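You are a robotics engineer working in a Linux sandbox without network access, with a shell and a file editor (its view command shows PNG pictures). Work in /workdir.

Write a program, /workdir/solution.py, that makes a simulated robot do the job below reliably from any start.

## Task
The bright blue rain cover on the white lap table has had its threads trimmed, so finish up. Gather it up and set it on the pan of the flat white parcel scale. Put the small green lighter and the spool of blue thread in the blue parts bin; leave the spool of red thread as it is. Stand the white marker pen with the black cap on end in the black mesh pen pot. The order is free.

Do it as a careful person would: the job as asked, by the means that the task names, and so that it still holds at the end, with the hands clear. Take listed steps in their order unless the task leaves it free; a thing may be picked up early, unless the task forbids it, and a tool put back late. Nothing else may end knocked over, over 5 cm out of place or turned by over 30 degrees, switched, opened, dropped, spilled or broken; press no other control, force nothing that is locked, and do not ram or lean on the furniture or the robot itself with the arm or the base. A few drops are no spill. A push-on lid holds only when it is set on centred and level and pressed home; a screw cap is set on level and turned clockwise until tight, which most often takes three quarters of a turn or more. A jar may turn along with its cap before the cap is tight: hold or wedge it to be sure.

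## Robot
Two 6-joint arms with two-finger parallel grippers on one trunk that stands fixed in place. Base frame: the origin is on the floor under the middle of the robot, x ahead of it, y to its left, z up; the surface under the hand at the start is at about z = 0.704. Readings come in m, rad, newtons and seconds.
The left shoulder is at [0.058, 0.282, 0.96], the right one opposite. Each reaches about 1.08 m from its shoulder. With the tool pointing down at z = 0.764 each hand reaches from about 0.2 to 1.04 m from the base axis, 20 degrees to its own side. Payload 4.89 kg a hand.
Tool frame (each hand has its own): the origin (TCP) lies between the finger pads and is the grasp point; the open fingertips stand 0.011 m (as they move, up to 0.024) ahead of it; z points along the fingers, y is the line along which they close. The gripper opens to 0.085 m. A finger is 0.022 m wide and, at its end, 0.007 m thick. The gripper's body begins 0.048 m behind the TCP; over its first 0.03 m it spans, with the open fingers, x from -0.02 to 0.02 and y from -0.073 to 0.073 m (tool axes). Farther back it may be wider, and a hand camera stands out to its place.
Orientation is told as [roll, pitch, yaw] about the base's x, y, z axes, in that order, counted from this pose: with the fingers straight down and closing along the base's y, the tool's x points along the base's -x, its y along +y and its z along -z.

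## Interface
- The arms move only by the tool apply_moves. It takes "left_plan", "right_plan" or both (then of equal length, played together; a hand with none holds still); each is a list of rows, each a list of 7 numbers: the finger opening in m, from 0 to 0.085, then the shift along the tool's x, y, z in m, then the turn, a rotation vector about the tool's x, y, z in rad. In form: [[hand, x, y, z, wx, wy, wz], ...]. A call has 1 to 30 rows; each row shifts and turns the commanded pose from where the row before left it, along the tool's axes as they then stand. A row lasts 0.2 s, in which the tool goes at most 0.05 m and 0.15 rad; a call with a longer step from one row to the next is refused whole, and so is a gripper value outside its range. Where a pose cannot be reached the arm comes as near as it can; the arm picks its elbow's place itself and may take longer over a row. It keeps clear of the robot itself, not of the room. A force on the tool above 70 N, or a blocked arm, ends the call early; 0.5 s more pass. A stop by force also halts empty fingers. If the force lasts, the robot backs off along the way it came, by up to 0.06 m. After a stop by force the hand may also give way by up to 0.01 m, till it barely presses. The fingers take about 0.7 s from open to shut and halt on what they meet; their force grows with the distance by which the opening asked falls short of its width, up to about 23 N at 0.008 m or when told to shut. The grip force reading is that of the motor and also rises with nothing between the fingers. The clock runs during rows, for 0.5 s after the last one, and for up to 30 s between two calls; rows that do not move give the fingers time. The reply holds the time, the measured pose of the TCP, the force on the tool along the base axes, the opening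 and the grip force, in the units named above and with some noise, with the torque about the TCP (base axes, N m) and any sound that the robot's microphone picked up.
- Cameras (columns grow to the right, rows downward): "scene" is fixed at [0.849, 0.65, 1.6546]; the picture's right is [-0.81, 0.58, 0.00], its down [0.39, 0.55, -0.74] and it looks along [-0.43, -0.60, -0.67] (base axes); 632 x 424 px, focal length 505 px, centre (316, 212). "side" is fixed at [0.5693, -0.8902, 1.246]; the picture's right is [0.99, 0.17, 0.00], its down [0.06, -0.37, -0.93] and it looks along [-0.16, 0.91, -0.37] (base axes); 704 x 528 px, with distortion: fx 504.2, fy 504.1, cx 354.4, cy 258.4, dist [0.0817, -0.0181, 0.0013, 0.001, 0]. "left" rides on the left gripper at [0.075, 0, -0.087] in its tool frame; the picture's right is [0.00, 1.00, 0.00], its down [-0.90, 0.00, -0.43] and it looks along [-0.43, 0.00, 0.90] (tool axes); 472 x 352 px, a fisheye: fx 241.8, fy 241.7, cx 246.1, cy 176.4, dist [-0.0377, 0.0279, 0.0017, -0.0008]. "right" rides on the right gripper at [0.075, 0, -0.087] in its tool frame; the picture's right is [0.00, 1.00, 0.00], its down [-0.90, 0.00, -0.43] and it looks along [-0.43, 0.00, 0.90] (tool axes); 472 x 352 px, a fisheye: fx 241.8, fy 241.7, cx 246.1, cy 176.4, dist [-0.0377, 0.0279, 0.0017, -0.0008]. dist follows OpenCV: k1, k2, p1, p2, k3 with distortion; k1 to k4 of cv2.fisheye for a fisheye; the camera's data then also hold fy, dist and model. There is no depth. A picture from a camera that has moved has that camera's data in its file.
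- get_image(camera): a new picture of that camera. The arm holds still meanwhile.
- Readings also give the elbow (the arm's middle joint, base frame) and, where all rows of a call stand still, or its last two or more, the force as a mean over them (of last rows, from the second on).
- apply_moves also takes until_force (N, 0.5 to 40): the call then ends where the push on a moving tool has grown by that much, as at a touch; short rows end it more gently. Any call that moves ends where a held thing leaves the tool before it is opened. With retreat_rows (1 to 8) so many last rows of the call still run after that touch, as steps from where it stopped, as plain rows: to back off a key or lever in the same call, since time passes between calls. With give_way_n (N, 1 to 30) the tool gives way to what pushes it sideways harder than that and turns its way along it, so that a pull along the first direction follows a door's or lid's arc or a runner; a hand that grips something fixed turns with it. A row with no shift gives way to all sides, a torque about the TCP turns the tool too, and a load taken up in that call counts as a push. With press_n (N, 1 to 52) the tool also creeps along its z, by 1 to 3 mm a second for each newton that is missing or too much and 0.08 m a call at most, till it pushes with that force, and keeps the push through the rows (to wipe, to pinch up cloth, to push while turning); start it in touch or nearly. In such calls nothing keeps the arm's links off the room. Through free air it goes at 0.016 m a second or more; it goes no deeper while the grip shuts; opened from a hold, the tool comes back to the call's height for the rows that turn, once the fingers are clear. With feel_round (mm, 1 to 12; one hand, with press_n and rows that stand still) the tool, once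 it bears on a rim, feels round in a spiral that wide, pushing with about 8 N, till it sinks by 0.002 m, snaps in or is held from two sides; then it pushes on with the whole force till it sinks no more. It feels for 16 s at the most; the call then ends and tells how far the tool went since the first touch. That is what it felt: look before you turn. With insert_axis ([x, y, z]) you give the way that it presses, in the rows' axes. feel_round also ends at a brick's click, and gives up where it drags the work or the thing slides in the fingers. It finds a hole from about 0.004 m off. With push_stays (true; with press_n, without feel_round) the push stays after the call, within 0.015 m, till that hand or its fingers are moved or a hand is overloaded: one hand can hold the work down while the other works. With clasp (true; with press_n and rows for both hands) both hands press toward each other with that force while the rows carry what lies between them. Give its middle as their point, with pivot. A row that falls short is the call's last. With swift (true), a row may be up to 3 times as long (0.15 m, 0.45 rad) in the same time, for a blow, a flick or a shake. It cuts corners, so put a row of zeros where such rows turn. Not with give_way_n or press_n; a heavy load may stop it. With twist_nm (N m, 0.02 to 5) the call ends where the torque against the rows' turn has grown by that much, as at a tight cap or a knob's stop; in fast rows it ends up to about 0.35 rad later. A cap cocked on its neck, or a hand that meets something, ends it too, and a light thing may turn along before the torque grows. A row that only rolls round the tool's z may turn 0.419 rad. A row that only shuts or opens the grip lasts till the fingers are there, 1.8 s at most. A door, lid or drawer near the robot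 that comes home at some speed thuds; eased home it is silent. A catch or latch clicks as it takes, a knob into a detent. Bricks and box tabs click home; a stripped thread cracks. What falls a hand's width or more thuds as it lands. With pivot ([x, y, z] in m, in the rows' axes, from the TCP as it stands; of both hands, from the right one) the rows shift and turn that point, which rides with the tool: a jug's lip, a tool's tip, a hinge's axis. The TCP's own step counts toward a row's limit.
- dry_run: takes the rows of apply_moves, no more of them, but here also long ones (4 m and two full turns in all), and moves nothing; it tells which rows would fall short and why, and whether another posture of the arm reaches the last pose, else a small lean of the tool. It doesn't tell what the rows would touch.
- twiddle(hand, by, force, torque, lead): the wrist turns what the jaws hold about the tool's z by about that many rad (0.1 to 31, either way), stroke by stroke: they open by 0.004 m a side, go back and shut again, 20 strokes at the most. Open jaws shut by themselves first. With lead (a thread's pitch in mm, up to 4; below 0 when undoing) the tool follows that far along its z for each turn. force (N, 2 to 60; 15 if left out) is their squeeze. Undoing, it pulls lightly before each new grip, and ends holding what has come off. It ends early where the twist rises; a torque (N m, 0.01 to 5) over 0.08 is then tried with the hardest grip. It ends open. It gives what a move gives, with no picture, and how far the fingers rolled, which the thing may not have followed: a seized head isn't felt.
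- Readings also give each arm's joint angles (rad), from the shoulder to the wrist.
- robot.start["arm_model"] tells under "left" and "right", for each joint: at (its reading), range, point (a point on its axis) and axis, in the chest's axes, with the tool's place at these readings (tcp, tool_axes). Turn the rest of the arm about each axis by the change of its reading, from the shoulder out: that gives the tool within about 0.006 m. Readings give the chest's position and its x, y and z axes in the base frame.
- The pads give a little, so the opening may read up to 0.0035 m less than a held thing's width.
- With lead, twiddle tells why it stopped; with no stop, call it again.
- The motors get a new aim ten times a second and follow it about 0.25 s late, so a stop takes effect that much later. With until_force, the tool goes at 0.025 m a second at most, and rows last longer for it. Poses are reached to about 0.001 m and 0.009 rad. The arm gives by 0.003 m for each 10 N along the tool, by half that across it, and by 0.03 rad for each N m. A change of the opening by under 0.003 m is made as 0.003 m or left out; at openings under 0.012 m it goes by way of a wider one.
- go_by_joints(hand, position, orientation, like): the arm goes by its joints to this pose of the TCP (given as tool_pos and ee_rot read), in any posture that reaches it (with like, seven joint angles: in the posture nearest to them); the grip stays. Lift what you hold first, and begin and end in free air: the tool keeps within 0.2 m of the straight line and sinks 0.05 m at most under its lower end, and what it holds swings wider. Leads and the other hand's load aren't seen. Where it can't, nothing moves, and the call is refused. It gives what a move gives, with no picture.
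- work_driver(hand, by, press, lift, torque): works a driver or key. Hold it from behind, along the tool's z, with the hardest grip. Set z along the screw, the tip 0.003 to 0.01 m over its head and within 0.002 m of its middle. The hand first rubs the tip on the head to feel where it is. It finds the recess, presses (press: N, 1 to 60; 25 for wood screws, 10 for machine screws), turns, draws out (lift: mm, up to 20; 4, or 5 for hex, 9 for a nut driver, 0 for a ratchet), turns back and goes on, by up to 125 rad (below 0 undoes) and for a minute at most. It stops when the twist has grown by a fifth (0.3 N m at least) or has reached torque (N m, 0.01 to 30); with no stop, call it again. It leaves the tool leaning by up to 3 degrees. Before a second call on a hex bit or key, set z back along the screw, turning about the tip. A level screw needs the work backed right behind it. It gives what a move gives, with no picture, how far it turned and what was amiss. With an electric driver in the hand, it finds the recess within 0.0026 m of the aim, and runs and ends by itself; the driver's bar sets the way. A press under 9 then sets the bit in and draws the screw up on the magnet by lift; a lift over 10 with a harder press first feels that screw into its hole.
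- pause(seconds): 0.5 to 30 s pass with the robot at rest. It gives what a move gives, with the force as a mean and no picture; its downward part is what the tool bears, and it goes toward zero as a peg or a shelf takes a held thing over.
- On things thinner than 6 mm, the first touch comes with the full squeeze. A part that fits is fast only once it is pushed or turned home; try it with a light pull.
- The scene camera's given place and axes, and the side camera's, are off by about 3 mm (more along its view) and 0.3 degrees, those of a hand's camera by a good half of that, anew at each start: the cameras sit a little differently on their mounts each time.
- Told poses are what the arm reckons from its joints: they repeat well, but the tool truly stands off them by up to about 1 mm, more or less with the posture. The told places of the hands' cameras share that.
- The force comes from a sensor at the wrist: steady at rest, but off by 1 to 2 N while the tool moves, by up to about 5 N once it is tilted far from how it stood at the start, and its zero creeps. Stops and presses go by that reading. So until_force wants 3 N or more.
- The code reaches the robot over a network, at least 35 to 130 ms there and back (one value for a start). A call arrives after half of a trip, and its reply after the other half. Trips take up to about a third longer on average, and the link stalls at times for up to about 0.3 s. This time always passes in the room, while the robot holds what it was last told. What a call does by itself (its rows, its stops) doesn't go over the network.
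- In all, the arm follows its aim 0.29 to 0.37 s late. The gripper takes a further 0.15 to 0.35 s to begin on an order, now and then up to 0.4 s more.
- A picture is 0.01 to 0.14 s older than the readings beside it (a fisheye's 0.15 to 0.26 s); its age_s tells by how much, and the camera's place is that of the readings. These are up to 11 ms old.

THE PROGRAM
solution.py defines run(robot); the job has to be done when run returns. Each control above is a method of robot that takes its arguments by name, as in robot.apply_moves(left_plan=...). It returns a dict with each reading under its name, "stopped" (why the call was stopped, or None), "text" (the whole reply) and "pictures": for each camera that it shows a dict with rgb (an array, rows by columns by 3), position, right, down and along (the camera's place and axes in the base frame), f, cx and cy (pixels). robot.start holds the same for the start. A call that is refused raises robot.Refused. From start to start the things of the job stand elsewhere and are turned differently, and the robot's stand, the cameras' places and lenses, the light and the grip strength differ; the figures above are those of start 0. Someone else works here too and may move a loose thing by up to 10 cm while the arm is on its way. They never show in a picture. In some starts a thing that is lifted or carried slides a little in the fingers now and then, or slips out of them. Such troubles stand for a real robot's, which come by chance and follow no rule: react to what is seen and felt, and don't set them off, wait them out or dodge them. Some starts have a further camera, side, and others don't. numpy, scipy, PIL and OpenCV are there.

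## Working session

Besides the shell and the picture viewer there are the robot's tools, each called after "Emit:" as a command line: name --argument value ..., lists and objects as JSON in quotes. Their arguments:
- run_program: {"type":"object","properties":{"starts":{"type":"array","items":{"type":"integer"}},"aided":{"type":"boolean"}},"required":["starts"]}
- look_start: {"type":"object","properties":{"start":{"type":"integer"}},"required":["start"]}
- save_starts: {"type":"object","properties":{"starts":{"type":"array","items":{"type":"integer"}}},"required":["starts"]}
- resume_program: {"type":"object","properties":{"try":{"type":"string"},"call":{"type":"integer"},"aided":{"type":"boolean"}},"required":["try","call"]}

Start 0 reads:
time: 0.0
left_tool_pos: [0.4862, 0.279, 1.1354]
left_ee_rot: [0.0, 0.0, 0.0]
left_wrist_force: [0.0, 0.0, 0.0]
left_torque: [0.0, 0.0, 0.0]
left_grip_width: 0.0851
left_finger_force: 0.1
left_joint angles: [0.016, -0.15, 0.0, 1.73, 1.578, 1.571, 0.016]
left_elbow: [-0.004, 0.4141, 1.38]
right_tool_pos: [0.6537, -0.3285, 1.1058]
right_ee_rot: [0.0, -0.002, 0.0]
right_wrist_force: [0.0, 0.0, 0.0]
right_torque: [0.0, 0.0, 0.0]
right_grip_width: 0.0851
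right_finger_force: 0.1
right_joint angles: [-0.072, 0.223, 0.0, 1.415, 1.641, 1.571, -0.072]
right_elbow: [0.1539, -0.4202, 1.3739]
chest position: [-0.0, -0.0001, 0.9601]
chest axes: [[1.0, -0.0002, 0.0], [0.0002, 1.0, 0.0], [0.0, 0.0, 1.0]]
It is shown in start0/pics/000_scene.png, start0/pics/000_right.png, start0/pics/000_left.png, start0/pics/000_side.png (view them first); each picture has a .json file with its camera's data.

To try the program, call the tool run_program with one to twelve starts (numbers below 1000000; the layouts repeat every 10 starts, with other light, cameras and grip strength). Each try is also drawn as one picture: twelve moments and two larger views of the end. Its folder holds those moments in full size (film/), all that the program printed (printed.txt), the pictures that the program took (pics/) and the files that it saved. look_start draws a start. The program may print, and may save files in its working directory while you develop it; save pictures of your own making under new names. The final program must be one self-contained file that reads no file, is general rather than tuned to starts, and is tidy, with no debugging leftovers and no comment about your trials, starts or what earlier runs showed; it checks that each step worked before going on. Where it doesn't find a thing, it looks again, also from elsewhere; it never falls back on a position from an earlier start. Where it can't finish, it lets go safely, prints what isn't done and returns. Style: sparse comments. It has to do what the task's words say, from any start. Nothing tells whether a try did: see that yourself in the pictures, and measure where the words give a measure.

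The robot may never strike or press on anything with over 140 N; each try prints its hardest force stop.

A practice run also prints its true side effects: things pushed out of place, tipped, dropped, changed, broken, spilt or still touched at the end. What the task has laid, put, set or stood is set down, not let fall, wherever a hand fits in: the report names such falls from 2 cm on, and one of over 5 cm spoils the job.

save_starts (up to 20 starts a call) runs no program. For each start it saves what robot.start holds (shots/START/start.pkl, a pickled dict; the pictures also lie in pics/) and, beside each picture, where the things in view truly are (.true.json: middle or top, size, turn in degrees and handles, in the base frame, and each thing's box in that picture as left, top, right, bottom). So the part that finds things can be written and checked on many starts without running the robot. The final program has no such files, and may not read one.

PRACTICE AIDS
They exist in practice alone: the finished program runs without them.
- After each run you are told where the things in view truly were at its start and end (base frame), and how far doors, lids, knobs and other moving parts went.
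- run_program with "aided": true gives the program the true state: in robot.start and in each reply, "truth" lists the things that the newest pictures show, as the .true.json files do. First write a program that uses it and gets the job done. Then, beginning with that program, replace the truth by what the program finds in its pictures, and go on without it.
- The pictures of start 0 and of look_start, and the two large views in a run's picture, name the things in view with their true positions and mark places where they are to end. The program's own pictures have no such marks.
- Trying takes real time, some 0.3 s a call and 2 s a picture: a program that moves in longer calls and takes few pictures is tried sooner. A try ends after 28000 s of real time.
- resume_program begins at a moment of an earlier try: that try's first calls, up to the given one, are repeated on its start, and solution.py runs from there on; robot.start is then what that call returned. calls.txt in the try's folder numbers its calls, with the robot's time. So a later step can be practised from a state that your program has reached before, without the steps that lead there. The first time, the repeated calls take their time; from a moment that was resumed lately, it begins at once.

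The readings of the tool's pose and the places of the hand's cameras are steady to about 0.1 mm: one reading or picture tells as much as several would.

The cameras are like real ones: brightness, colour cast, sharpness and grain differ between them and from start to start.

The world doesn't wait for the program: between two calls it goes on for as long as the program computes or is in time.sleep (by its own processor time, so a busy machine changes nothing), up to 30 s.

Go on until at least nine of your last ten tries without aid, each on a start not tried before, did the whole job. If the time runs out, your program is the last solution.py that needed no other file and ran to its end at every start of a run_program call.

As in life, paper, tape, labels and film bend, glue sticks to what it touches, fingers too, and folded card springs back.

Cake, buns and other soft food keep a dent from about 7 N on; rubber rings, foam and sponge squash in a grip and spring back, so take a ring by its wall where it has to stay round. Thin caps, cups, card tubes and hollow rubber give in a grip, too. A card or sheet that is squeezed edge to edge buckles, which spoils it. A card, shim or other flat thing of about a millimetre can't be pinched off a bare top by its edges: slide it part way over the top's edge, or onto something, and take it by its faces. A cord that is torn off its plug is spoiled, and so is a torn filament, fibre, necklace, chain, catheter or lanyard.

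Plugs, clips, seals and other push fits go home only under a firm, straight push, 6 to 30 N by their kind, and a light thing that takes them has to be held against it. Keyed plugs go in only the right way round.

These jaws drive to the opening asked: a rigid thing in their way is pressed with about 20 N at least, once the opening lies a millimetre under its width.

```bash
cd /workdir && ls -laR . | head -50 && for f in start0/pics/*.json; do echo $f; cat $f; echo; done; nproc; free -g; python3 -c "import cv2, scipy, numpy, sys; print(cv2.__version__, scipy.__version__, numpy.__version__, sys.version)"; pip list 2>/dev/null
```

```text
.:
total 16
drwxr-xr-x  4 agent agent 4096 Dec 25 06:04 .
drwxr-xr-x 22 root  root  4096 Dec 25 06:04 ..
drwxr-xr-x  2 agent agent 4096 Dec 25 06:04 pics
drwxr-xr-x  3 agent agent 4096 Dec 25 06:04 start0

./pics:
total 8
drwxr-xr-x 2 agent agent 4096 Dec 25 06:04 .
drwxr-xr-x 4 agent agent 4096 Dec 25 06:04 ..

./start0:
total 12
drwxr-xr-x 3 agent agent 4096 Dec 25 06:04 .
drwxr-xr-x 4 agent agent 4096 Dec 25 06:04 ..
drwxr-xr-x 2 agent agent 4096 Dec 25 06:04 pics

./start0/pics:
total 1552
drwxr-xr-x 2 agent agent   4096 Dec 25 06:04 .
drwxr-xr-x 3 agent agent   4096 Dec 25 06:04 ..
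-rw-r--r-- 1 agent agent    272 Jan  1  1970 000_left.json
-rw-r--r-- 1 agent agent 273771 Jan  1  1970 000_left.png
-rw-r--r-- 1 agent agent    270 Jan  1  1970 000_right.json
-rw-r--r-- 1 agent agent 297463 Jan  1  1970 000_right.png
-rw-r--r-- 1 agent agent    194 Jan  1  1970 000_scene.json
-rw-r--r-- 1 agent agent 414166 Jan  1  1970 000_scene.png
-rw-r--r-- 1 agent agent    273 Jan  1  1970 000_side.json
-rw-r--r-- 1 agent agent 570935 Jan  1  1970 000_side.png
start0/pics/000_left.json
{"position": [0.4111, 0.2793, 1.2222], "right": [-0.0006, 1.0, 0.0003], "down": [0.9018, 0.0004, 0.4322], "along": [0.4322, 0.0006, -0.9018], "f": 241.8, "cx": 246.1, "cy": 176.4, "fy": 241.7, "dist": [-0.0377, 0.0279, 0.0017, -0.0008], "model": "fisheye", "age_s": 0.173}
start0/pics/000_right.json
{"position": [0.5786, -0.3281, 1.1934], "right": [-0.0009, 1.0, 0.0007], "down": [0.9014, 0.0005, 0.433], "along": [0.433, 0.001, -0.9014], "f": 241.8, "cx": 246.1, "cy": 176.4, "fy": 241.7, "dist": [-0.0377, 0.0279, 0.0017, -0.0008], "model": "fisheye", "age_s": 0.257}
start0/pics/000_scene.json
{"position": [0.849, 0.65, 1.6546], "right": [-0.8123, 0.5832, 0.0], "down": [0.3936, 0.5481, -0.738], "along": [-0.4304, -0.5995, -0.6748], "f": 505.2, "cx": 316.0, "cy": 212.0, "age_s": 0.125}
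start0/pics/000_side.json
{"position": [0.5693, -0.8902, 1.246], "right": [0.9853, 0.1706, 0.0], "down": [0.0634, -0.366, -0.9285], "along": [-0.1584, 0.9149, -0.3714], "f": 504.2, "cx": 354.4, "cy": 258.4, "fy": 504.1, "dist": [0.0817, -0.0181, 0.0013, 0.001, 0], "model": "radial", "age_s": 0.128}
2
               total        used        free      shared  buff/cache   available
Mem:               3           0           3           0           0           3
Swap:              0           0           0
4.12.0 1.16.1 2.3.5 3.13.15 (main, Aug  5 2026, 12:25:43) [GCC 15.3.0]
```

View /workdir/start0/pics/000_scene.png

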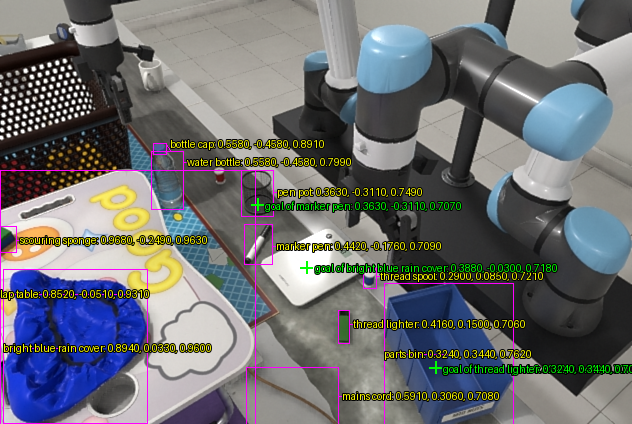

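View /workdir/start0/pics/000_side.png

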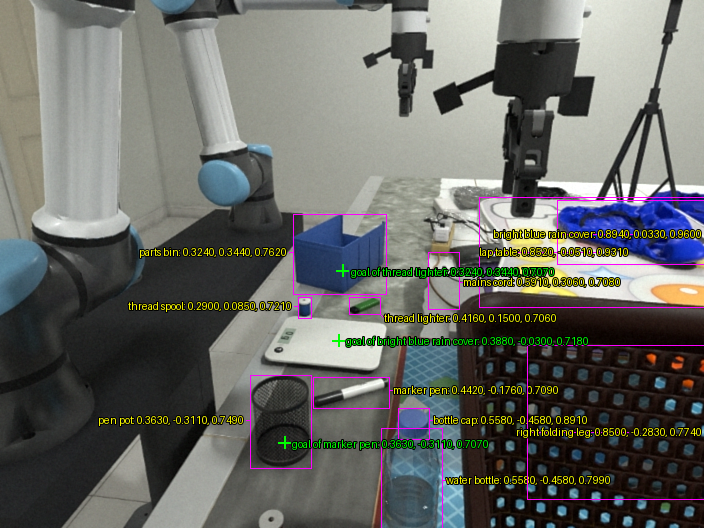

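View /workdir/start0/pics/000_left.png

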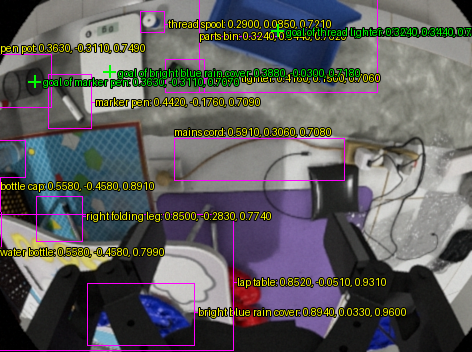

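View /workdir/start0/pics/000_right.png

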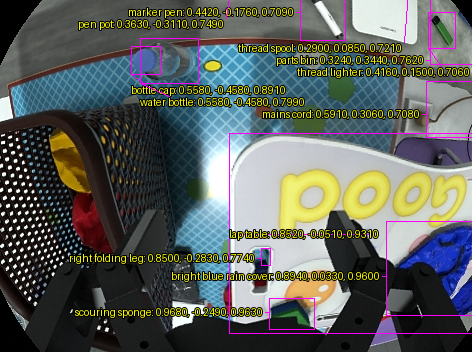

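Emit:
save_starts --starts '[0,1,2,3,4,5,6,7,8,9,10,11,12,13,14,15,16,17,18,19]'

```text
shots/0: start.pkl, pics/000_scene.true.json, pics/000_right.true.json, pics/000_left.true.json, pics/000_side.true.json
shots/1: start.pkl, pics/000_scene.true.json, pics/000_right.true.json, pics/000_left.true.json, pics/000_side.true.json
shots/2: start.pkl, pics/000_scene.true.json, pics/000_right.true.json, pics/000_left.true.json, pics/000_side.true.json
shots/3: start.pkl, pics/000_scene.true.json, pics/000_right.true.json, pics/000_left.true.json, pics/000_side.true.json
shots/4: start.pkl, pics/000_scene.true.json, pics/000_right.true.json, pics/000_left.true.json, pics/000_side.true.json
shots/5: start.pkl, pics/000_scene.true.json, pics/000_right.true.json, pics/000_left.true.json, pics/000_side.true.json
shots/6: start.pkl, pics/000_scene.true.json, pics/000_right.true.json, pics/000_left.true.json, pics/000_side.true.json
shots/7: start.pkl, pics/000_scene.true.json, pics/000_right.true.json, pics/000_left.true.json, pics/000_side.true.json
shots/8: start.pkl, pics/000_scene.true.json, pics/000_right.true.json, pics/000_left.true.json, pics/000_side.true.json
shots/9: start.pkl, pics/000_scene.true.json, pics/000_right.true.json, pics/000_left.true.json, pics/000_side.true.json
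shots/10: start.pkl, pics/000_scene.true.json, pics/000_right.true.json, pics/000_left.true.json, pics/000_side.true.json
shots/11: start.pkl, pics/000_scene.true.json, pics/000_right.true.json, pics/000_left.true.json, pics/000_side.true.json
shots/12: start.pkl, pics/000_scene.true.json, pics/000_right.true.json, pics/000_left.true.json, pics/000_side.true.json
shots/13: start.pkl, pics/000_scene.true.json, pics/000_right.true.json, pics/000_left.true.json, pics/000_side.true.json
shots/14: start.pkl, pics/000_scene.true.json, pics/000_right.true.json, pics/000_left.true.json, pics/000_side.true.json
shots/15: start.pkl, pics/000_scene.true.json, pics/000_right.true.json, pics/000_left.true.json, pics/000_side.true.json
shots/16: start.pkl, pics/000_scene.true.json, pics/000_right.true.json, pics/000_left.true.json, pics/000_side.true.json
shots/17: start.pkl, pics/000_scene.true.json, pics/000_right.true.json, pics/000_left.true.json, pics/000_side.true.json
shots/18: start.pkl, pics/000_scene.true.json, pics/000_right.true.json, pics/000_left.true.json, pics/000_side.true.json
shots/19: start.pkl, pics/000_scene.true.json, pics/000_right.true.json, pics/000_left.true.json, pics/000_side.true.json
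```

```bash
cd /workdir && ls shots/0 shots/0/pics pics; cat shots/0/pics/000_scene.true.json; echo; python3 -c "
import pickle
d=pickle.load(open('shots/0/start.pkl','rb'))
for k,v in d.items():
    if k=='pictures':
        for c,p in v.items(): print(c,{a:(b.shape if a=='rgb' else b) for a,b in p.items()})
    else: print(k,':',v)
"
```

```text
pics:

shots/0:
pics
start.pkl

shots/0/pics:
000_left.json
000_left.png
000_left.true.json
000_right.json
000_right.png
000_right.true.json
000_scene.json
000_scene.png
000_scene.true.json
000_side.json
000_side.png
000_side.true.json
{"time_s": 0.0, "things": [{"name": "marker pen", "centre": [0.442, -0.176, 0.709], "size": [0.135, 0.02, 0.018], "yaw": -145.0, "tilt": 0, "foot_top_z": [0.7, 0.718], "box": [244, 224, 272, 264]}, {"name": "pen pot", "centre": [0.363, -0.311, 0.749], "size": [0.08, 0.08, 0.098], "yaw": 115.0, "tilt": 0, "foot_top_z": [0.7, 0.798], "box": [241, 170, 273, 216]}, {"name": "thread spool", "centre": [0.29, 0.085, 0.721], "size": [0.028, 0.028, 0.043], "yaw": 9.0, "tilt": 0, "foot_top_z": [0.7, 0.743], "box": [363, 268, 376, 288]}, {"name": "parts bin", "centre": [0.324, 0.344, 0.762], "size": [0.15, 0.235, 0.125], "yaw": 161.0, "tilt": 0, "foot_top_z": [0.7, 0.825], "handles": [[0.362, 0.452, 0.765]], "box": [384, 283, 513, 424]}, {"name": "thread lighter", "centre": [0.416, 0.15, 0.706], "size": [0.081, 0.024, 0.012], "yaw": 51.0, "tilt": 0, "foot_top_z": [0.7, 0.712], "box": [338, 310, 349, 343]}, {"name": "bright blue rain cover", "centre": [0.894, 0.033, 0.96], "corners": [[0.999, 0.147, 0.959], [0.823, 0.135, 0.956], [0.798, -0.011, 0.958], [0.948, -0.127, 0.972]], "top_z": 0.986, "own_corners": [[0.809, 0.119, 0.967], [0.803, -0.018, 0.959], [0.954, -0.12, 0.971], [0.999, 0.147, 0.959]], "lies_open":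 0.9, "neck": [0.983, 0.017, 0.953], "box": [3, 269, 147, 423]}, {"name": "parcel scale pan", "top": [0.388, -0.03, 0.718], "size": [0.146, 0.14], "yaw": -90.0}, {"name": "bottle cap", "centre": [0.558, -0.458, 0.891], "size": [0.031, 0.031, 0.013], "yaw": 110.0, "tilt": 0, "foot_top_z": [0.884, 0.897], "box": [153, 143, 166, 154]}, {"name": "scouring sponge", "centre": [0.968, -0.249, 0.963], "corners": [[1.011, -0.253, 0.964], [0.988, -0.211, 0.964], [0.926, -0.244, 0.964], [0.949, -0.286, 0.964]], "top_z": 0.976, "box": [0, 226, 16, 252]}, {"name": "water bottle", "centre": [0.558, -0.458, 0.799], "size": [0.062, 0.06, 0.19], "yaw": 110.0, "tilt": 0, "foot_top_z": [0.704, 0.894], "box": [151, 151, 183, 209]}, {"name": "lap table", "centre": [0.852, -0.051, 0.931], "size": [0.6, 0.403, 0.038], "yaw": -90.0, "tilt": 0, "foot_top_z": [0.912, 0.95], "box": [0, 170, 255, 424]}, {"name": "right folding leg", "centre": [0.85, -0.283, 0.774], "moves": "turns", "axis": [1.0, 0.0, 0.0], "pivot": [0.85, -0.25, 0.924], "now": -0.0, "shut_open": [0.0, 96.0]}, {"name": "mains cord", "centre": [0.591, 0.306, 0.708], "corners": [[0.65, 0.112, 0.732], [0.584, 0.513, 0.712], [0.584, 0.513, 0.712], [0.65, 0.112, 0.732]], "top_z": 0.732, "box": [246, 367, 338, 424]}]}
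stopped : None
text : time: 0.0
left_tool_pos: [0.4862, 0.279, 1.1354]
left_ee_rot: [0.0, 0.0, 0.0]
left_wrist_force: [0.0, 0.0, 0.0]
left_torque: [0.0, 0.0, 0.0]
left_grip_width: 0.0851
left_finger_force: 0.1
left_joint angles: [0.016, -0.15, 0.0, 1.73, 1.578, 1.571, 0.016]
left_elbow: [-0.004, 0.4141, 1.38]
right_tool_pos: [0.6537, -0.3285, 1.1058]
right_ee_rot: [0.0, -0.002, 0.0]
right_wrist_force: [0.0, 0.0, 0.0]
right_torque: [0.0, 0.0, 0.0]
right_grip_width: 0.0851
right_finger_force: 0.1
right_joint angles: [-0.072, 0.223, 0.0, 1.415, 1.641, 1.571, -0.072]
right_elbow: [0.1539, -0.4202, 1.3739]
chest position: [-0.0, -0.0001, 0.9601]
chest axes: [[1.0, -0.0002, 0.0], [0.0002, 1.0, 0.0], [0.0, 0.0, 1.0]]
time : 0.0
left_tool_pos : [0.4862, 0.279, 1.1354]
left_ee_rot : [0.0, 0.0, 0.0]
left_wrist_force : [0.0, 0.0, 0.0]
left_torque : [0.0, 0.0, 0.0]
left_grip_width : 0.0851
left_finger_force : 0.1
left_joint angles : [0.016, -0.15, 0.0, 1.73, 1.578, 1.571, 0.016]
left_elbow : [-0.004, 0.4141, 1.38]
right_tool_pos : [0.6537, -0.3285, 1.1058]
right_ee_rot : [0.0, -0.002, 0.0]
right_wrist_force : [0.0, 0.0, 0.0]
right_torque : [0.0, 0.0, 0.0]
right_grip_width : 0.0851
right_finger_force : 0.1
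right_joint angles : [-0.072, 0.223, 0.0, 1.415, 1.641, 1.571, -0.072]
right_elbow : [0.1539, -0.4202, 1.3739]
chest position : [-0.0, -0.0001, 0.9601]
chest axes : [[1.0, -0.0002, 0.0], [0.0002, 1.0, 0.0], [0.0, 0.0, 1.0]]
scene {'position': array([0.849 , 0.65  , 1.6546]), 'right': array([-0.8123,  0.5832,  0.    ]), 'down': array([ 0.3936,  0.5481, -0.738 ]), 'along': array([-0.4304, -0.5995, -0.6748]), 'f': 505.2, 'cx': 316.0, 'cy': 212.0, 'age_s': 0.125, 'rgb': (424, 632, 3)}
right {'position': array([ 0.5786, -0.3281,  1.1934]), 'right': array([-9.e-04,  1.e+00,  7.e-04]), 'down': array([9.014e-01, 5.000e-04, 4.330e-01]), 'along': array([ 0.433 ,  0.001 , -0.9014]), 'f': 241.8, 'cx': 246.1, 'cy': 176.4, 'fy': 241.7, 'dist': array([-0.0377,  0.0279,  0.0017, -0.0008]), 'model': 'fisheye', 'age_s': 0.257, 'rgb': (352, 472, 3)}
left {'position': array([0.4111, 0.2793, 1.2222]), 'right': array([-6.e-04,  1.e+00,  3.e-04]), 'down': array([9.018e-01, 4.000e-04, 4.322e-01]), 'along': array([ 4.322e-01,  6.000e-04, -9.018e-01]), 'f': 241.8, 'cx': 246.1, 'cy': 176.4, 'fy': 241.7, 'dist': array([-0.0377,  0.0279,  0.0017, -0.0008]), 'model': 'fisheye', 'age_s': 0.173, 'rgb': (352, 472, 3)}
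side {'position': array([ 0.5693, -0.8902,  1.246 ]), 'right': array([0.9853, 0.1706, 0.    ]), 'down': array([ 0.0634, -0.366 , -0.9285]), 'along': array([-0.1584,  0.9149, -0.3714]), 'f': 504.2, 'cx': 354.4, 'cy': 258.4, 'fy': 504.1, 'dist': array([ 0.0817, -0.0181,  0.0013,  0.001 ,  0.    ]), 'model': 'radial', 'age_s': 0.128, 'rgb': (528, 704, 3)}
arm_model : {'left': {'at': [0.01571, -0.15062, 0.0, 1.72892, 1.57865, 1.57062, 0.01588], 'range': [[-2.96706, 2.96706], [-1.65806, 1.95477], [0.0, 0.0], [0.03491, 2.86234], [-1.15192, 4.76475], [-2.96706, 2.96706], [-3.05433, 3.05433]], 'point': [[0.06, 0.42, 0.0], [0.0578, 0.282, 0.0], [0.0578, 0.282, 0.0], [-0.0039, 0.414, 0.4202], [0.3881, 0.4078, 0.4173], [0.3861, 0.2809, 0.4173], [0.4861, 0.2793, 0.3173]], 'axis': [[0.0, 0.0, -1.0], [0.0157, 0.9999, 0.0], [0.0, 0.0, 0.0], [0.0157, 0.9999, 0.0], [-0.0157, -0.9999, 0.0], [0.9999, -0.0157, 0.0003], [-0.0003, 0.0001, 1.0]], 'slides': [False, False, False, False, False, False, False], 'tcp': [0.4861, 0.2792, 0.1753], 'tool_axes': [[-1.0, -0.0002, -0.0003], [-0.0002, 1.0, -0.0001], [0.0003, -0.0001, -1.0]]}, 'right': {'at': [-0.07173, 0.22323, 0.0, 1.41564, 1.64009, 1.5708, -0.07191], 'range': [[-2.96706, 2.96706], [-1.65806, 1.95477], [0.0, 0.0], [0.03491, 2.86234], [-1.15192, 4.76475], [-2.96706, 2.96706], [-3.05433, 3.05433]], 'point': [[0.06, -0.42, 0.0], [0.0699, -0.2824, 0.0], [0.0699, -0.2824, 0.0], [0.1544, -0.4198, 0.4145], [0.5444, -0.4478, 0.3878], [0.5535, -0.3211, 0.3878], [0.6534, -0.3283, 0.2879]], 'axis': [[0.0, 0.0, 1.0], [0.0717, 0.9974, 0.0], [0.0, 0.0, 0.0], [0.0717, 0.9974, 0.0], [-0.0717, -0.9974, 0.0], [-0.9974, 0.0717, -0.0011], [0.0011, 0.0, -1.0]], 'slides': [False, False, False, False, False, False, False], 'tcp': [0.6536, -0.3283, 0.1458], 'tool_axes':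 [[-1.0, -0.0001, -0.0011], [-0.0001, 1.0, 0.0], [0.0011, 0.0, -1.0]]}}
```

```bash
cd /workdir && mkdir -p dev && cat > dev/summ.py <<'E'
import json,glob,pickle,sys
for s in map(int,sys.argv[1:]):
    d=pickle.load(open(f'shots/{s}/start.pkl','rb'))
    print('==',s,list(d['pictures']),d['left_tool_pos'],d['right_tool_pos'],d['chest position'], 'scene',d['pictures']['scene']['position'],d['pictures']['scene']['f'],d['pictures']['scene']['rgb'].shape)
    T={}
    for f in glob.glob(f'shots/{s}/pics/*.true.json'):
        for t in json.load(open(f))['things']:
            key=(t['name'],tuple(t.get('centre',t.get('top'))))
            T.setdefault(key,(t,[]))[1].append(f.split('_')[-1].split('.')[0])
    for k in sorted(T):
        t,c=T[k]
        print('  ',k[0],k[1],t.get('size'),t.get('yaw'),t.get('tilt'),t.get('top_z',''),c)
E
python3 dev/summ.py 0 1 2 3 4 5 6 7 8 9 10 11
```

```text
== 0 ['scene', 'right', 'left', 'side'] [0.4862, 0.279, 1.1354] [0.6537, -0.3285, 1.1058] [-0.0, -0.0001, 0.9601] scene [0.849  0.65   1.6546] 505.2 (424, 632, 3)
   bottle cap (0.558, -0.458, 0.891) [0.031, 0.031, 0.013] 110.0 0  ['side', 'scene', 'right', 'left']
   bright blue rain cover (0.894, 0.033, 0.96) None None None 0.986 ['side', 'scene', 'right', 'left']
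   lap table (0.852, -0.051, 0.931) [0.6, 0.403, 0.038] -90.0 0  ['side', 'scene', 'right', 'left']
   mains cord (0.591, 0.306, 0.708) None None None 0.732 ['side', 'scene', 'right', 'left']
   marker pen (0.442, -0.176, 0.709) [0.135, 0.02, 0.018] -145.0 0  ['side', 'scene', 'right', 'left']
   parcel scale pan (0.388, -0.03, 0.718) [0.146, 0.14] -90.0 None  ['side', 'scene', 'right', 'left']
   parts bin (0.324, 0.344, 0.762) [0.15, 0.235, 0.125] 161.0 0  ['side', 'scene', 'right', 'left']
   pen pot (0.363, -0.311, 0.749) [0.08, 0.08, 0.098] 115.0 0  ['side', 'scene', 'right', 'left']
   right folding leg (0.85, -0.283, 0.774) None None None  ['side', 'scene', 'right', 'left']
   scouring sponge (0.968, -0.249, 0.963) None None None 0.976 ['side', 'scene', 'right', 'left']
   thread lighter (0.416, 0.15, 0.706) [0.081, 0.024, 0.012] 51.0 0  ['side', 'scene', 'right', 'left']
   thread spool (0.29, 0.085, 0.721) [0.028, 0.028, 0.043] 9.0 0  ['side', 'scene', 'right', 'left']
   water bottle (0.558, -0.458, 0.799) [0.062, 0.06, 0.19] 110.0 0  ['side', 'scene', 'right', 'left']
== 1 ['scene', 'right', 'left', 'side'] [0.5216, 0.2931, 1.1637] [0.5292, -0.1846, 1.1712] [0.0002, -0.0001, 0.96] scene [ 1.1601 -0.3292  1.705 ] 475.4 (424, 632, 3)
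   bottle cap (0.558, -0.458, 0.891) [0.031, 0.031, 0.013] 110.0 0  ['side', 'scene', 'right', 'left']
   bright blue rain cover (0.894, 0.033, 0.96) None None None 0.986 ['side', 'scene', 'right', 'left']
   lap table (0.852, -0.051, 0.931) [0.6, 0.403, 0.038] -90.0 0  ['side', 'scene', 'right', 'left']
   marker pen (0.38, -0.305, 0.709) [0.135, 0.02, 0.018] -108.0 0  ['side', 'scene', 'right', 'left']
   parcel scale pan (0.388, -0.03, 0.718) [0.146, 0.14] -90.0 None  ['side', 'scene', 'right', 'left']
   parts bin (0.326, 0.391, 0.762) [0.15, 0.235, 0.125] 6.0 0  ['side', 'scene', 'right', 'left']
   pen pot (0.272, -0.41, 0.749) [0.08, 0.08, 0.098] -47.0 0  ['side', 'scene', 'right', 'left']
   thread lighter (0.303, 0.175, 0.706) [0.081, 0.024, 0.012] 90.0 0  ['side', 'scene', 'right', 'left']
   thread spool (0.49, 0.333, 0.721) [0.028, 0.028, 0.043] 127.0 0  ['side', 'scene', 'right', 'left']
== 2 ['scene', 'right', 'left', 'side'] [0.3275, 0.2858, 0.9641] [0.3273, -0.2856, 0.9646] [-0.0001, 0.0001, 0.9602] scene [ 0.9933 -0.2839  1.7319] 408.8 (424, 632, 3)
   USB charger (0.536, 0.496, 0.748) [0.027, 0.04, 0.086] -95.0 0  ['side', 'scene', 'right', 'left']
   USB connector (0.548, 0.372, 0.703) [0.026, 0.011, 0.006] 91.0 2  ['side', 'scene', 'right', 'left']
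   bottle cap (0.508, -0.508, 0.891) [0.031, 0.031, 0.013] 110.0 0  ['side', 'scene', 'right', 'left']
   bright blue rain cover (0.844, -0.017, 0.96) None None None 0.986 ['side', 'scene', 'right', 'left']
   mains cord (0.541, 0.256, 0.708) None None None 0.732 ['side', 'scene', 'right', 'left']
   marker pen (0.291, -0.248, 0.709) [0.135, 0.02, 0.018] 121.0 0  ['side', 'scene', 'right', 'left']
   parcel scale (0.32, -0.08, 0.709) [0.17, 0.22, 0.018] -90.0 0  ['side', 'scene', 'right', 'left']
   parcel scale pan (0.338, -0.08, 0.718) [0.146, 0.14] -90.0 None  ['side', 'scene', 'right', 'left']
   parcel scale tare button (0.234, -0.135, 0.719) None None None  ['side', 'scene', 'right', 'left']
   parts bin (0.295, 0.328, 0.763) [0.15, 0.235, 0.125] 53.0 0  ['side', 'scene', 'right', 'left']
   pen pot (0.278, -0.386, 0.749) [0.08, 0.08, 0.098] -44.0 0  ['side', 'scene', 'right', 'left']
   thread lighter (0.256, 0.138, 0.706) [0.081, 0.024, 0.012] -21.0 0  ['side', 'scene', 'right', 'left']
   thread spool (0.333, 0.101, 0.721) [0.028, 0.028, 0.043] -167.0 0  ['side', 'scene', 'right', 'left']
   thread spool (0.35, -0.52, 0.721) [0.028, 0.028, 0.043] -90.0 0  ['side', 'scene', 'right', 'left']
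   water bottle (0.508, -0.508, 0.799) [0.062, 0.06, 0.19] 110.0 0  ['side', 'scene', 'right', 'left']
   white extension plug (0.54, 0.538, 0.73) [0.035, 0.035, 0.049] -95.0 0  ['side', 'scene', 'right', 'left']
== 3 ['scene', 'right', 'left', 'side'] [0.5131, 0.3016, 1.1285] [0.5352, -0.1664, 1.1317] [0.0, -0.0, 0.9599] scene [0.7913 0.8767 1.5152] 497.1 (424, 632, 3)
   USB connector (0.598, 0.422, 0.703) [0.026, 0.011, 0.006] 91.0 2  ['side', 'scene', 'right', 'left']
   bottle cap (0.558, -0.458, 0.891) [0.031, 0.031, 0.013] 110.0 0  ['side', 'scene', 'right', 'left']
   bright blue rain cover (0.894, 0.033, 0.96) None None None 0.986 ['side', 'scene', 'right', 'left']
   lap table (0.852, -0.051, 0.931) [0.6, 0.403, 0.038] -90.0 0  ['side', 'scene', 'right', 'left']
   mains cord (0.591, 0.306, 0.708) None None None 0.732 ['side', 'scene', 'right', 'left']
   marker pen (0.446, -0.174, 0.71) [0.135, 0.02, 0.018] -8.0 1  ['side', 'scene', 'right', 'left']
   parcel scale pan (0.388, -0.03, 0.718) [0.146, 0.14] -90.0 None  ['side', 'scene', 'right', 'left']
   parts bin (0.335, 0.388, 0.762) [0.15, 0.235, 0.125] -61.0 0  ['side', 'scene', 'right', 'left']
   pen pot (0.313, -0.485, 0.749) [0.08, 0.08, 0.098] 1.0 0  ['side', 'scene', 'right', 'left']
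   thread lighter (0.299, 0.186, 0.706) [0.081, 0.024, 0.012] 160.0 0  ['side', 'scene', 'right', 'left']
   thread spool (0.45, 0.206, 0.721) [0.028, 0.028, 0.043] -176.0 0  ['side', 'scene', 'right', 'left']
== 4 ['scene', 'right', 'left', 'side'] [0.461, 0.3191, 1.1868] [0.5345, -0.1695, 1.1568] [-0.0, 0.0002, 0.96] scene [1.0838 0.545  1.7126] 341.9 (424, 632, 3)
   bottle cap (0.354, -0.365, 0.891) [0.031, 0.031, 0.013] 65.0 0  ['side', 'scene', 'right', 'left']
   bright blue rain cover (0.938, -0.255, 0.96) None None None 0.986 ['side', 'scene', 'right', 'left']
   lap table (0.849, -0.285, 0.931) [0.6, 0.403, 0.038] -135.0 0  ['side', 'scene', 'right', 'left']
   marker pen (0.359, -0.058, 0.709) [0.135, 0.02, 0.018] -100.0 0  ['side', 'scene', 'right', 'left']
   parcel scale pan (0.536, 0.058, 0.718) [0.146, 0.14] -135.0 None  ['side', 'scene', 'right', 'left']
   parts bin (0.873, 0.337, 0.762) [0.15, 0.235, 0.125] -38.0 0  ['side', 'scene', 'right', 'left']
   pen pot (0.359, -0.216, 0.749) [0.08, 0.08, 0.098] 153.0 0  ['side', 'scene', 'right', 'left']
   thread lighter (0.685, 0.254, 0.706) [0.081, 0.024, 0.012] -152.0 0  ['side', 'scene', 'right', 'left']
   thread spool (0.675, 0.373, 0.721) [0.028, 0.028, 0.043] -43.0 0  ['side', 'scene', 'right', 'left']
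== 5 ['scene', 'right', 'left', 'side'] [0.5871, 0.3974, 1.1745] [0.5419, -0.143, 1.1145] [-0.0001, -0.0001, 0.9601] scene [ 1.2229 -0.621   1.555 ] 539.8 (424, 632, 3)
   bottle cap (0.354, -0.365, 0.891) [0.031, 0.031, 0.013] 65.0 0  ['side', 'scene', 'right', 'left']
   bright blue rain cover (0.938, -0.255, 0.96) None None None 0.986 ['side', 'scene', 'right', 'left']
   lap table (0.849, -0.285, 0.931) [0.6, 0.403, 0.038] -135.0 0  ['side', 'scene', 'right', 'left']
   marker pen (0.32, -0.011, 0.709) [0.135, 0.02, 0.018] 54.0 0  ['side', 'scene', 'right', 'left']
   parcel scale pan (0.536, 0.058, 0.718) [0.146, 0.14] -135.0 None  ['side', 'scene', 'right', 'left']
   parts bin (0.818, 0.403, 0.762) [0.15, 0.235, 0.125] 158.0 0  ['side', 'scene', 'right', 'left']
   pen pot (0.355, -0.131, 0.749) [0.08, 0.08, 0.098] 169.0 0  ['side', 'scene', 'right', 'left']
   thread lighter (0.556, 0.273, 0.706) [0.081, 0.024, 0.012] 72.0 0  ['side', 'scene', 'right', 'left']
   thread spool (0.615, 0.325, 0.721) [0.028, 0.028, 0.043] -142.0 0  ['side', 'scene', 'right', 'left']
   water bottle (0.354, -0.365, 0.799) [0.062, 0.06, 0.19] 65.0 0  ['side', 'scene', 'right', 'left']
== 6 ['scene', 'right', 'left', 'side'] [0.5289, 0.1851, 1.1284] [0.5313, -0.286, 1.1905] [0.0001, -0.0001, 0.9598] scene [ 0.8656 -0.6583  1.5629] 497.4 (424, 632, 3)
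   bottle cap (0.508, -0.508, 0.891) [0.031, 0.031, 0.013] 110.0 0  ['side', 'scene', 'right', 'left']
   bright blue rain cover (0.844, -0.017, 0.96) None None None 0.986 ['side', 'scene', 'right', 'left']
   lap table (0.802, -0.101, 0.931) [0.6, 0.403, 0.038] -90.0 0  ['side', 'scene', 'right', 'left']
   left folding leg (0.8, 0.132, 0.774) None None None  ['side', 'scene', 'right', 'left']
   mains cord (0.541, 0.256, 0.708) None None None 0.732 ['side', 'scene', 'right', 'left']
   mains plug (0.6, 0.035, 0.725) [0.036, 0.036, 0.041] -90.0 0  ['side', 'scene', 'right', 'left']
   marker pen (0.332, -0.239, 0.709) [0.135, 0.02, 0.018] -15.0 0  ['side', 'scene', 'right', 'left']
   parcel scale pan (0.338, -0.08, 0.718) [0.146, 0.14] -90.0 None  ['side', 'scene', 'right', 'left']
   parts bin (0.333, 0.387, 0.762) [0.15, 0.235, 0.125] 65.0 0  ['side', 'scene', 'right', 'left']
   pen pot (0.284, -0.337, 0.749) [0.08, 0.08, 0.098] 84.0 0  ['side', 'scene', 'right', 'left']
   scouring sponge (0.918, -0.299, 0.963) None None None 0.976 ['side', 'scene', 'right', 'left']
   thread lighter (0.367, 0.209, 0.706) [0.081, 0.024, 0.012] 133.0 0  ['side', 'scene', 'right', 'left']
   thread spool (0.368, 0.072, 0.721) [0.028, 0.028, 0.043] 167.0 0  ['side', 'scene', 'right', 'left']
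== 7 ['scene', 'right', 'left', 'side'] [0.5324, 0.2874, 1.2043] [0.5257, -0.1944, 1.101] [-0.0, -0.0001, 0.9599] scene [1.0893 0.7115 1.7692] 367.6 (424, 632, 3)
   bottle cap (0.424, -0.365, 0.891) [0.031, 0.031, 0.013] 65.0 0  ['side', 'scene', 'right', 'left']
   bright blue rain cover (1.009, -0.255, 0.96) None None None 0.986 ['side', 'scene', 'right', 'left']
   lap table (0.92, -0.285, 0.931) [0.6, 0.403, 0.038] -135.0 0  ['side', 'scene', 'right', 'left']
   marker pen (0.277, -0.141, 0.709) [0.135, 0.02, 0.018] 76.0 0  ['side', 'scene', 'right', 'left']
   parcel scale pan (0.607, 0.058, 0.718) [0.146, 0.14] -135.0 None  ['side', 'scene', 'right', 'left']
   parts bin (0.934, 0.401, 0.762) [0.15, 0.235, 0.125] 169.0 0  ['side', 'scene', 'right', 'left']
   pen pot (0.477, -0.153, 0.749) [0.08, 0.08, 0.098] -103.0 0  ['side', 'scene', 'right', 'left']
   thread lighter (0.815, 0.119, 0.706) [0.081, 0.024, 0.012] 45.0 0  ['side', 'scene', 'right', 'left']
   thread spool (0.304, -0.262, 0.721) [0.028, 0.028, 0.043] -135.0 0  ['side', 'scene', 'right', 'left']
   thread spool (0.75, 0.348, 0.721) [0.028, 0.028, 0.043] 37.0 0  ['side', 'scene', 'right', 'left']
   water bottle (0.424, -0.365, 0.799) [0.062, 0.06, 0.19] 65.0 0  ['side', 'scene', 'right', 'left']
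== 8 ['scene', 'right', 'left', 'side'] [0.5807, 0.1554, 1.1211] [0.594, -0.2776, 1.1624] [0.0001, -0.0001, 0.9602] scene [1.4681 0.1465 1.6741] 538.4 (424, 632, 3)
   bottle cap (0.354, -0.436, 0.891) [0.031, 0.031, 0.013] 65.0 0  ['side', 'scene', 'right', 'left']
   bright blue rain cover (0.938, -0.326, 0.96) None None None 0.986 ['side', 'scene', 'right', 'left']
   lap table (0.849, -0.356, 0.931) [0.6, 0.403, 0.038] -135.0 0  ['side', 'scene', 'right', 'left']
   marker pen (0.377, -0.217, 0.709) [0.135, 0.02, 0.018] 127.0 0  ['side', 'scene', 'right', 'left']
   parcel scale (0.523, 0.0, 0.709) [0.17, 0.22, 0.018] -135.0 0  ['side', 'scene', 'right', 'left']
   parcel scale pan (0.536, -0.013, 0.718) [0.146, 0.14] -135.0 None  ['side', 'scene', 'right', 'left']
   parts bin (0.856, 0.279, 0.762) [0.15, 0.235, 0.125] -3.0 0  ['side', 'scene', 'right', 'left']
   pen pot (0.27, -0.109, 0.749) [0.08, 0.08, 0.098] 45.0 0  ['side', 'scene', 'right', 'left']
   scouring sponge (0.792, -0.578, 0.963) None None None 0.976 ['side', 'scene', 'right', 'left']
   thread lighter (0.575, 0.192, 0.706) [0.081, 0.024, 0.012] -14.0 0  ['side', 'scene', 'right', 'left']
   thread spool (0.689, 0.016, 0.721) [0.028, 0.028, 0.043] -118.0 0  ['side', 'scene', 'right', 'left']
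== 9 ['scene', 'right', 'left', 'side'] [0.5576, 0.2362, 1.1893] [0.5388, -0.1552, 1.1088] [0.0, 0.0001, 0.9602] scene [1.3776 0.0206 1.7237] 504.0 (424, 632, 3)
   bottle cap (0.354, -0.365, 0.891) [0.031, 0.031, 0.013] 65.0 0  ['side', 'scene', 'right', 'left']
   bright blue rain cover (0.938, -0.255, 0.96) None None None 0.986 ['side', 'scene', 'right', 'left']
   lap table (0.849, -0.285, 0.931) [0.6, 0.403, 0.038] -135.0 0  ['side', 'scene', 'right', 'left']
   marker pen (0.344, -0.091, 0.709) [0.135, 0.02, 0.018] -134.0 0  ['side', 'scene', 'right', 'left']
   parcel scale pan (0.536, 0.058, 0.718) [0.146, 0.14] -135.0 None  ['side', 'scene', 'right', 'left']
   parts bin (0.798, 0.346, 0.762) [0.15, 0.235, 0.125] -139.0 0  ['side', 'scene', 'right', 'left']
   pen pot (0.226, -0.112, 0.749) [0.08, 0.08, 0.098] 39.0 0  ['side', 'scene', 'right', 'left']
   thread lighter (0.652, 0.282, 0.706) [0.081, 0.024, 0.012] -76.0 0  ['side', 'scene', 'right', 'left']
   thread spool (0.65, 0.146, 0.721) [0.028, 0.028, 0.043] 26.0 0  ['side', 'scene', 'right', 'left']
   water bottle (0.354, -0.365, 0.799) [0.062, 0.06, 0.19] 65.0 0  ['side', 'scene', 'right', 'left']
== 10 ['scene', 'right', 'left', 'side'] [0.6109, 0.225, 1.1004] [0.5312, -0.1795, 1.1695] [-0.0001, 0.0, 0.9599] scene [ 1.2301 -0.1153  1.5864] 471.1 (424, 632, 3)
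   USB connector (0.598, 0.422, 0.703) [0.026, 0.011, 0.006] 91.0 2  ['side', 'scene', 'right', 'left']
   bottle cap (0.558, -0.458, 0.891) [0.031, 0.031, 0.013] 110.0 0  ['side', 'scene', 'right', 'left']
   bright blue rain cover (0.894, 0.033, 0.96) None None None 0.986 ['side', 'scene', 'right', 'left']
   lap table (0.852, -0.051, 0.931) [0.6, 0.403, 0.038] -90.0 0  ['side', 'scene', 'right', 'left']
   left folding leg (0.85, 0.183, 0.774) None None None  ['side', 'scene', 'right', 'left']
   mains cord (0.591, 0.306, 0.708) None None None 0.732 ['side', 'scene', 'right', 'left']
   mains plug (0.65, 0.085, 0.725) [0.036, 0.036, 0.041] -90.0 0  ['side', 'scene', 'right', 'left']
   marker pen (0.442, -0.176, 0.709) [0.135, 0.02, 0.018] -145.0 0  ['side', 'scene', 'right', 'left']
   parcel scale pan (0.388, -0.03, 0.718) [0.146, 0.14] -90.0 None  ['side', 'scene', 'right', 'left']
   parts bin (0.324, 0.344, 0.762) [0.15, 0.235, 0.125] 161.0 0  ['side', 'scene', 'right', 'left']
   pen pot (0.363, -0.311, 0.749) [0.08, 0.08, 0.098] 115.0 0  ['side', 'scene', 'right', 'left']
   thread lighter (0.416, 0.15, 0.706) [0.081, 0.024, 0.012] 51.0 0  ['side', 'scene', 'right', 'left']
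   thread spool (0.29, 0.085, 0.721) [0.028, 0.028, 0.043] 9.0 0  ['side', 'scene', 'right', 'left']
== 11 ['scene', 'right', 'left', 'side'] [0.4926, 0.2669, 1.189] [0.4605, -0.1151, 1.2007] [-0.0001, 0.0, 0.9601] scene [ 0.9082 -0.7067  1.6312] 468.3 (424, 632, 3)
   bright blue rain cover (0.894, 0.033, 0.96) None None None 0.986 ['side', 'scene', 'right', 'left']
   marker pen (0.38, -0.305, 0.709) [0.135, 0.02, 0.018] -108.0 0  ['side', 'scene', 'right', 'left']
   parcel scale pan (0.388, -0.03, 0.718) [0.146, 0.14] -90.0 None  ['side', 'scene', 'right', 'left']
   parts bin (0.326, 0.391, 0.762) [0.15, 0.235, 0.125] 6.0 0  ['side', 'scene', 'right', 'left']
   pen pot (0.272, -0.41, 0.749) [0.08, 0.08, 0.098] -47.0 0  ['side', 'scene', 'right', 'left']
   thread lighter (0.303, 0.175, 0.706) [0.081, 0.024, 0.012] 90.0 0  ['side', 'scene', 'right', 'left']
   thread spool (0.49, 0.333, 0.721) [0.028, 0.028, 0.043] 127.0 0  ['side', 'scene', 'right', 'left']
```

```bash
cd /workdir && cat > dev/mont.py <<'E'
import sys,pickle,cv2,numpy as np
cam=sys.argv[1]; out=sys.argv[2]; ims=[]
for s in map(int,sys.argv[3:]):
    d=pickle.load(open(f'shots/{s}/start.pkl','rb'))
    if cam in d['pictures']:
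        im=d['pictures'][cam]['rgb'][:,:,::-1].copy()
        cv2.putText(im,str(s),(5,25),0,0.9,(0,255,255),2)
        ims.append(im)
H=max(i.shape[0] for i in ims);W=max(i.shape[1] for i in ims)
nc=3 if len(ims)>4 else 2
nr=(len(ims)+nc-1)//nc
M=np.zeros((nr*H,nc*W,3),np.uint8)
for k,i in enumerate(ims): M[k//nc*H:k//nc*H+i.shape[0],k%nc*W:k%nc*W+i.shape[1]]=i
cv2.imwrite(out,M)
E
python3 dev/mont.py scene dev/m1.png 0 1 2 3 4 5; python3 dev/mont.py scene dev/m2.png 6 7 8 9 10 11
```

```text
(no output)
```

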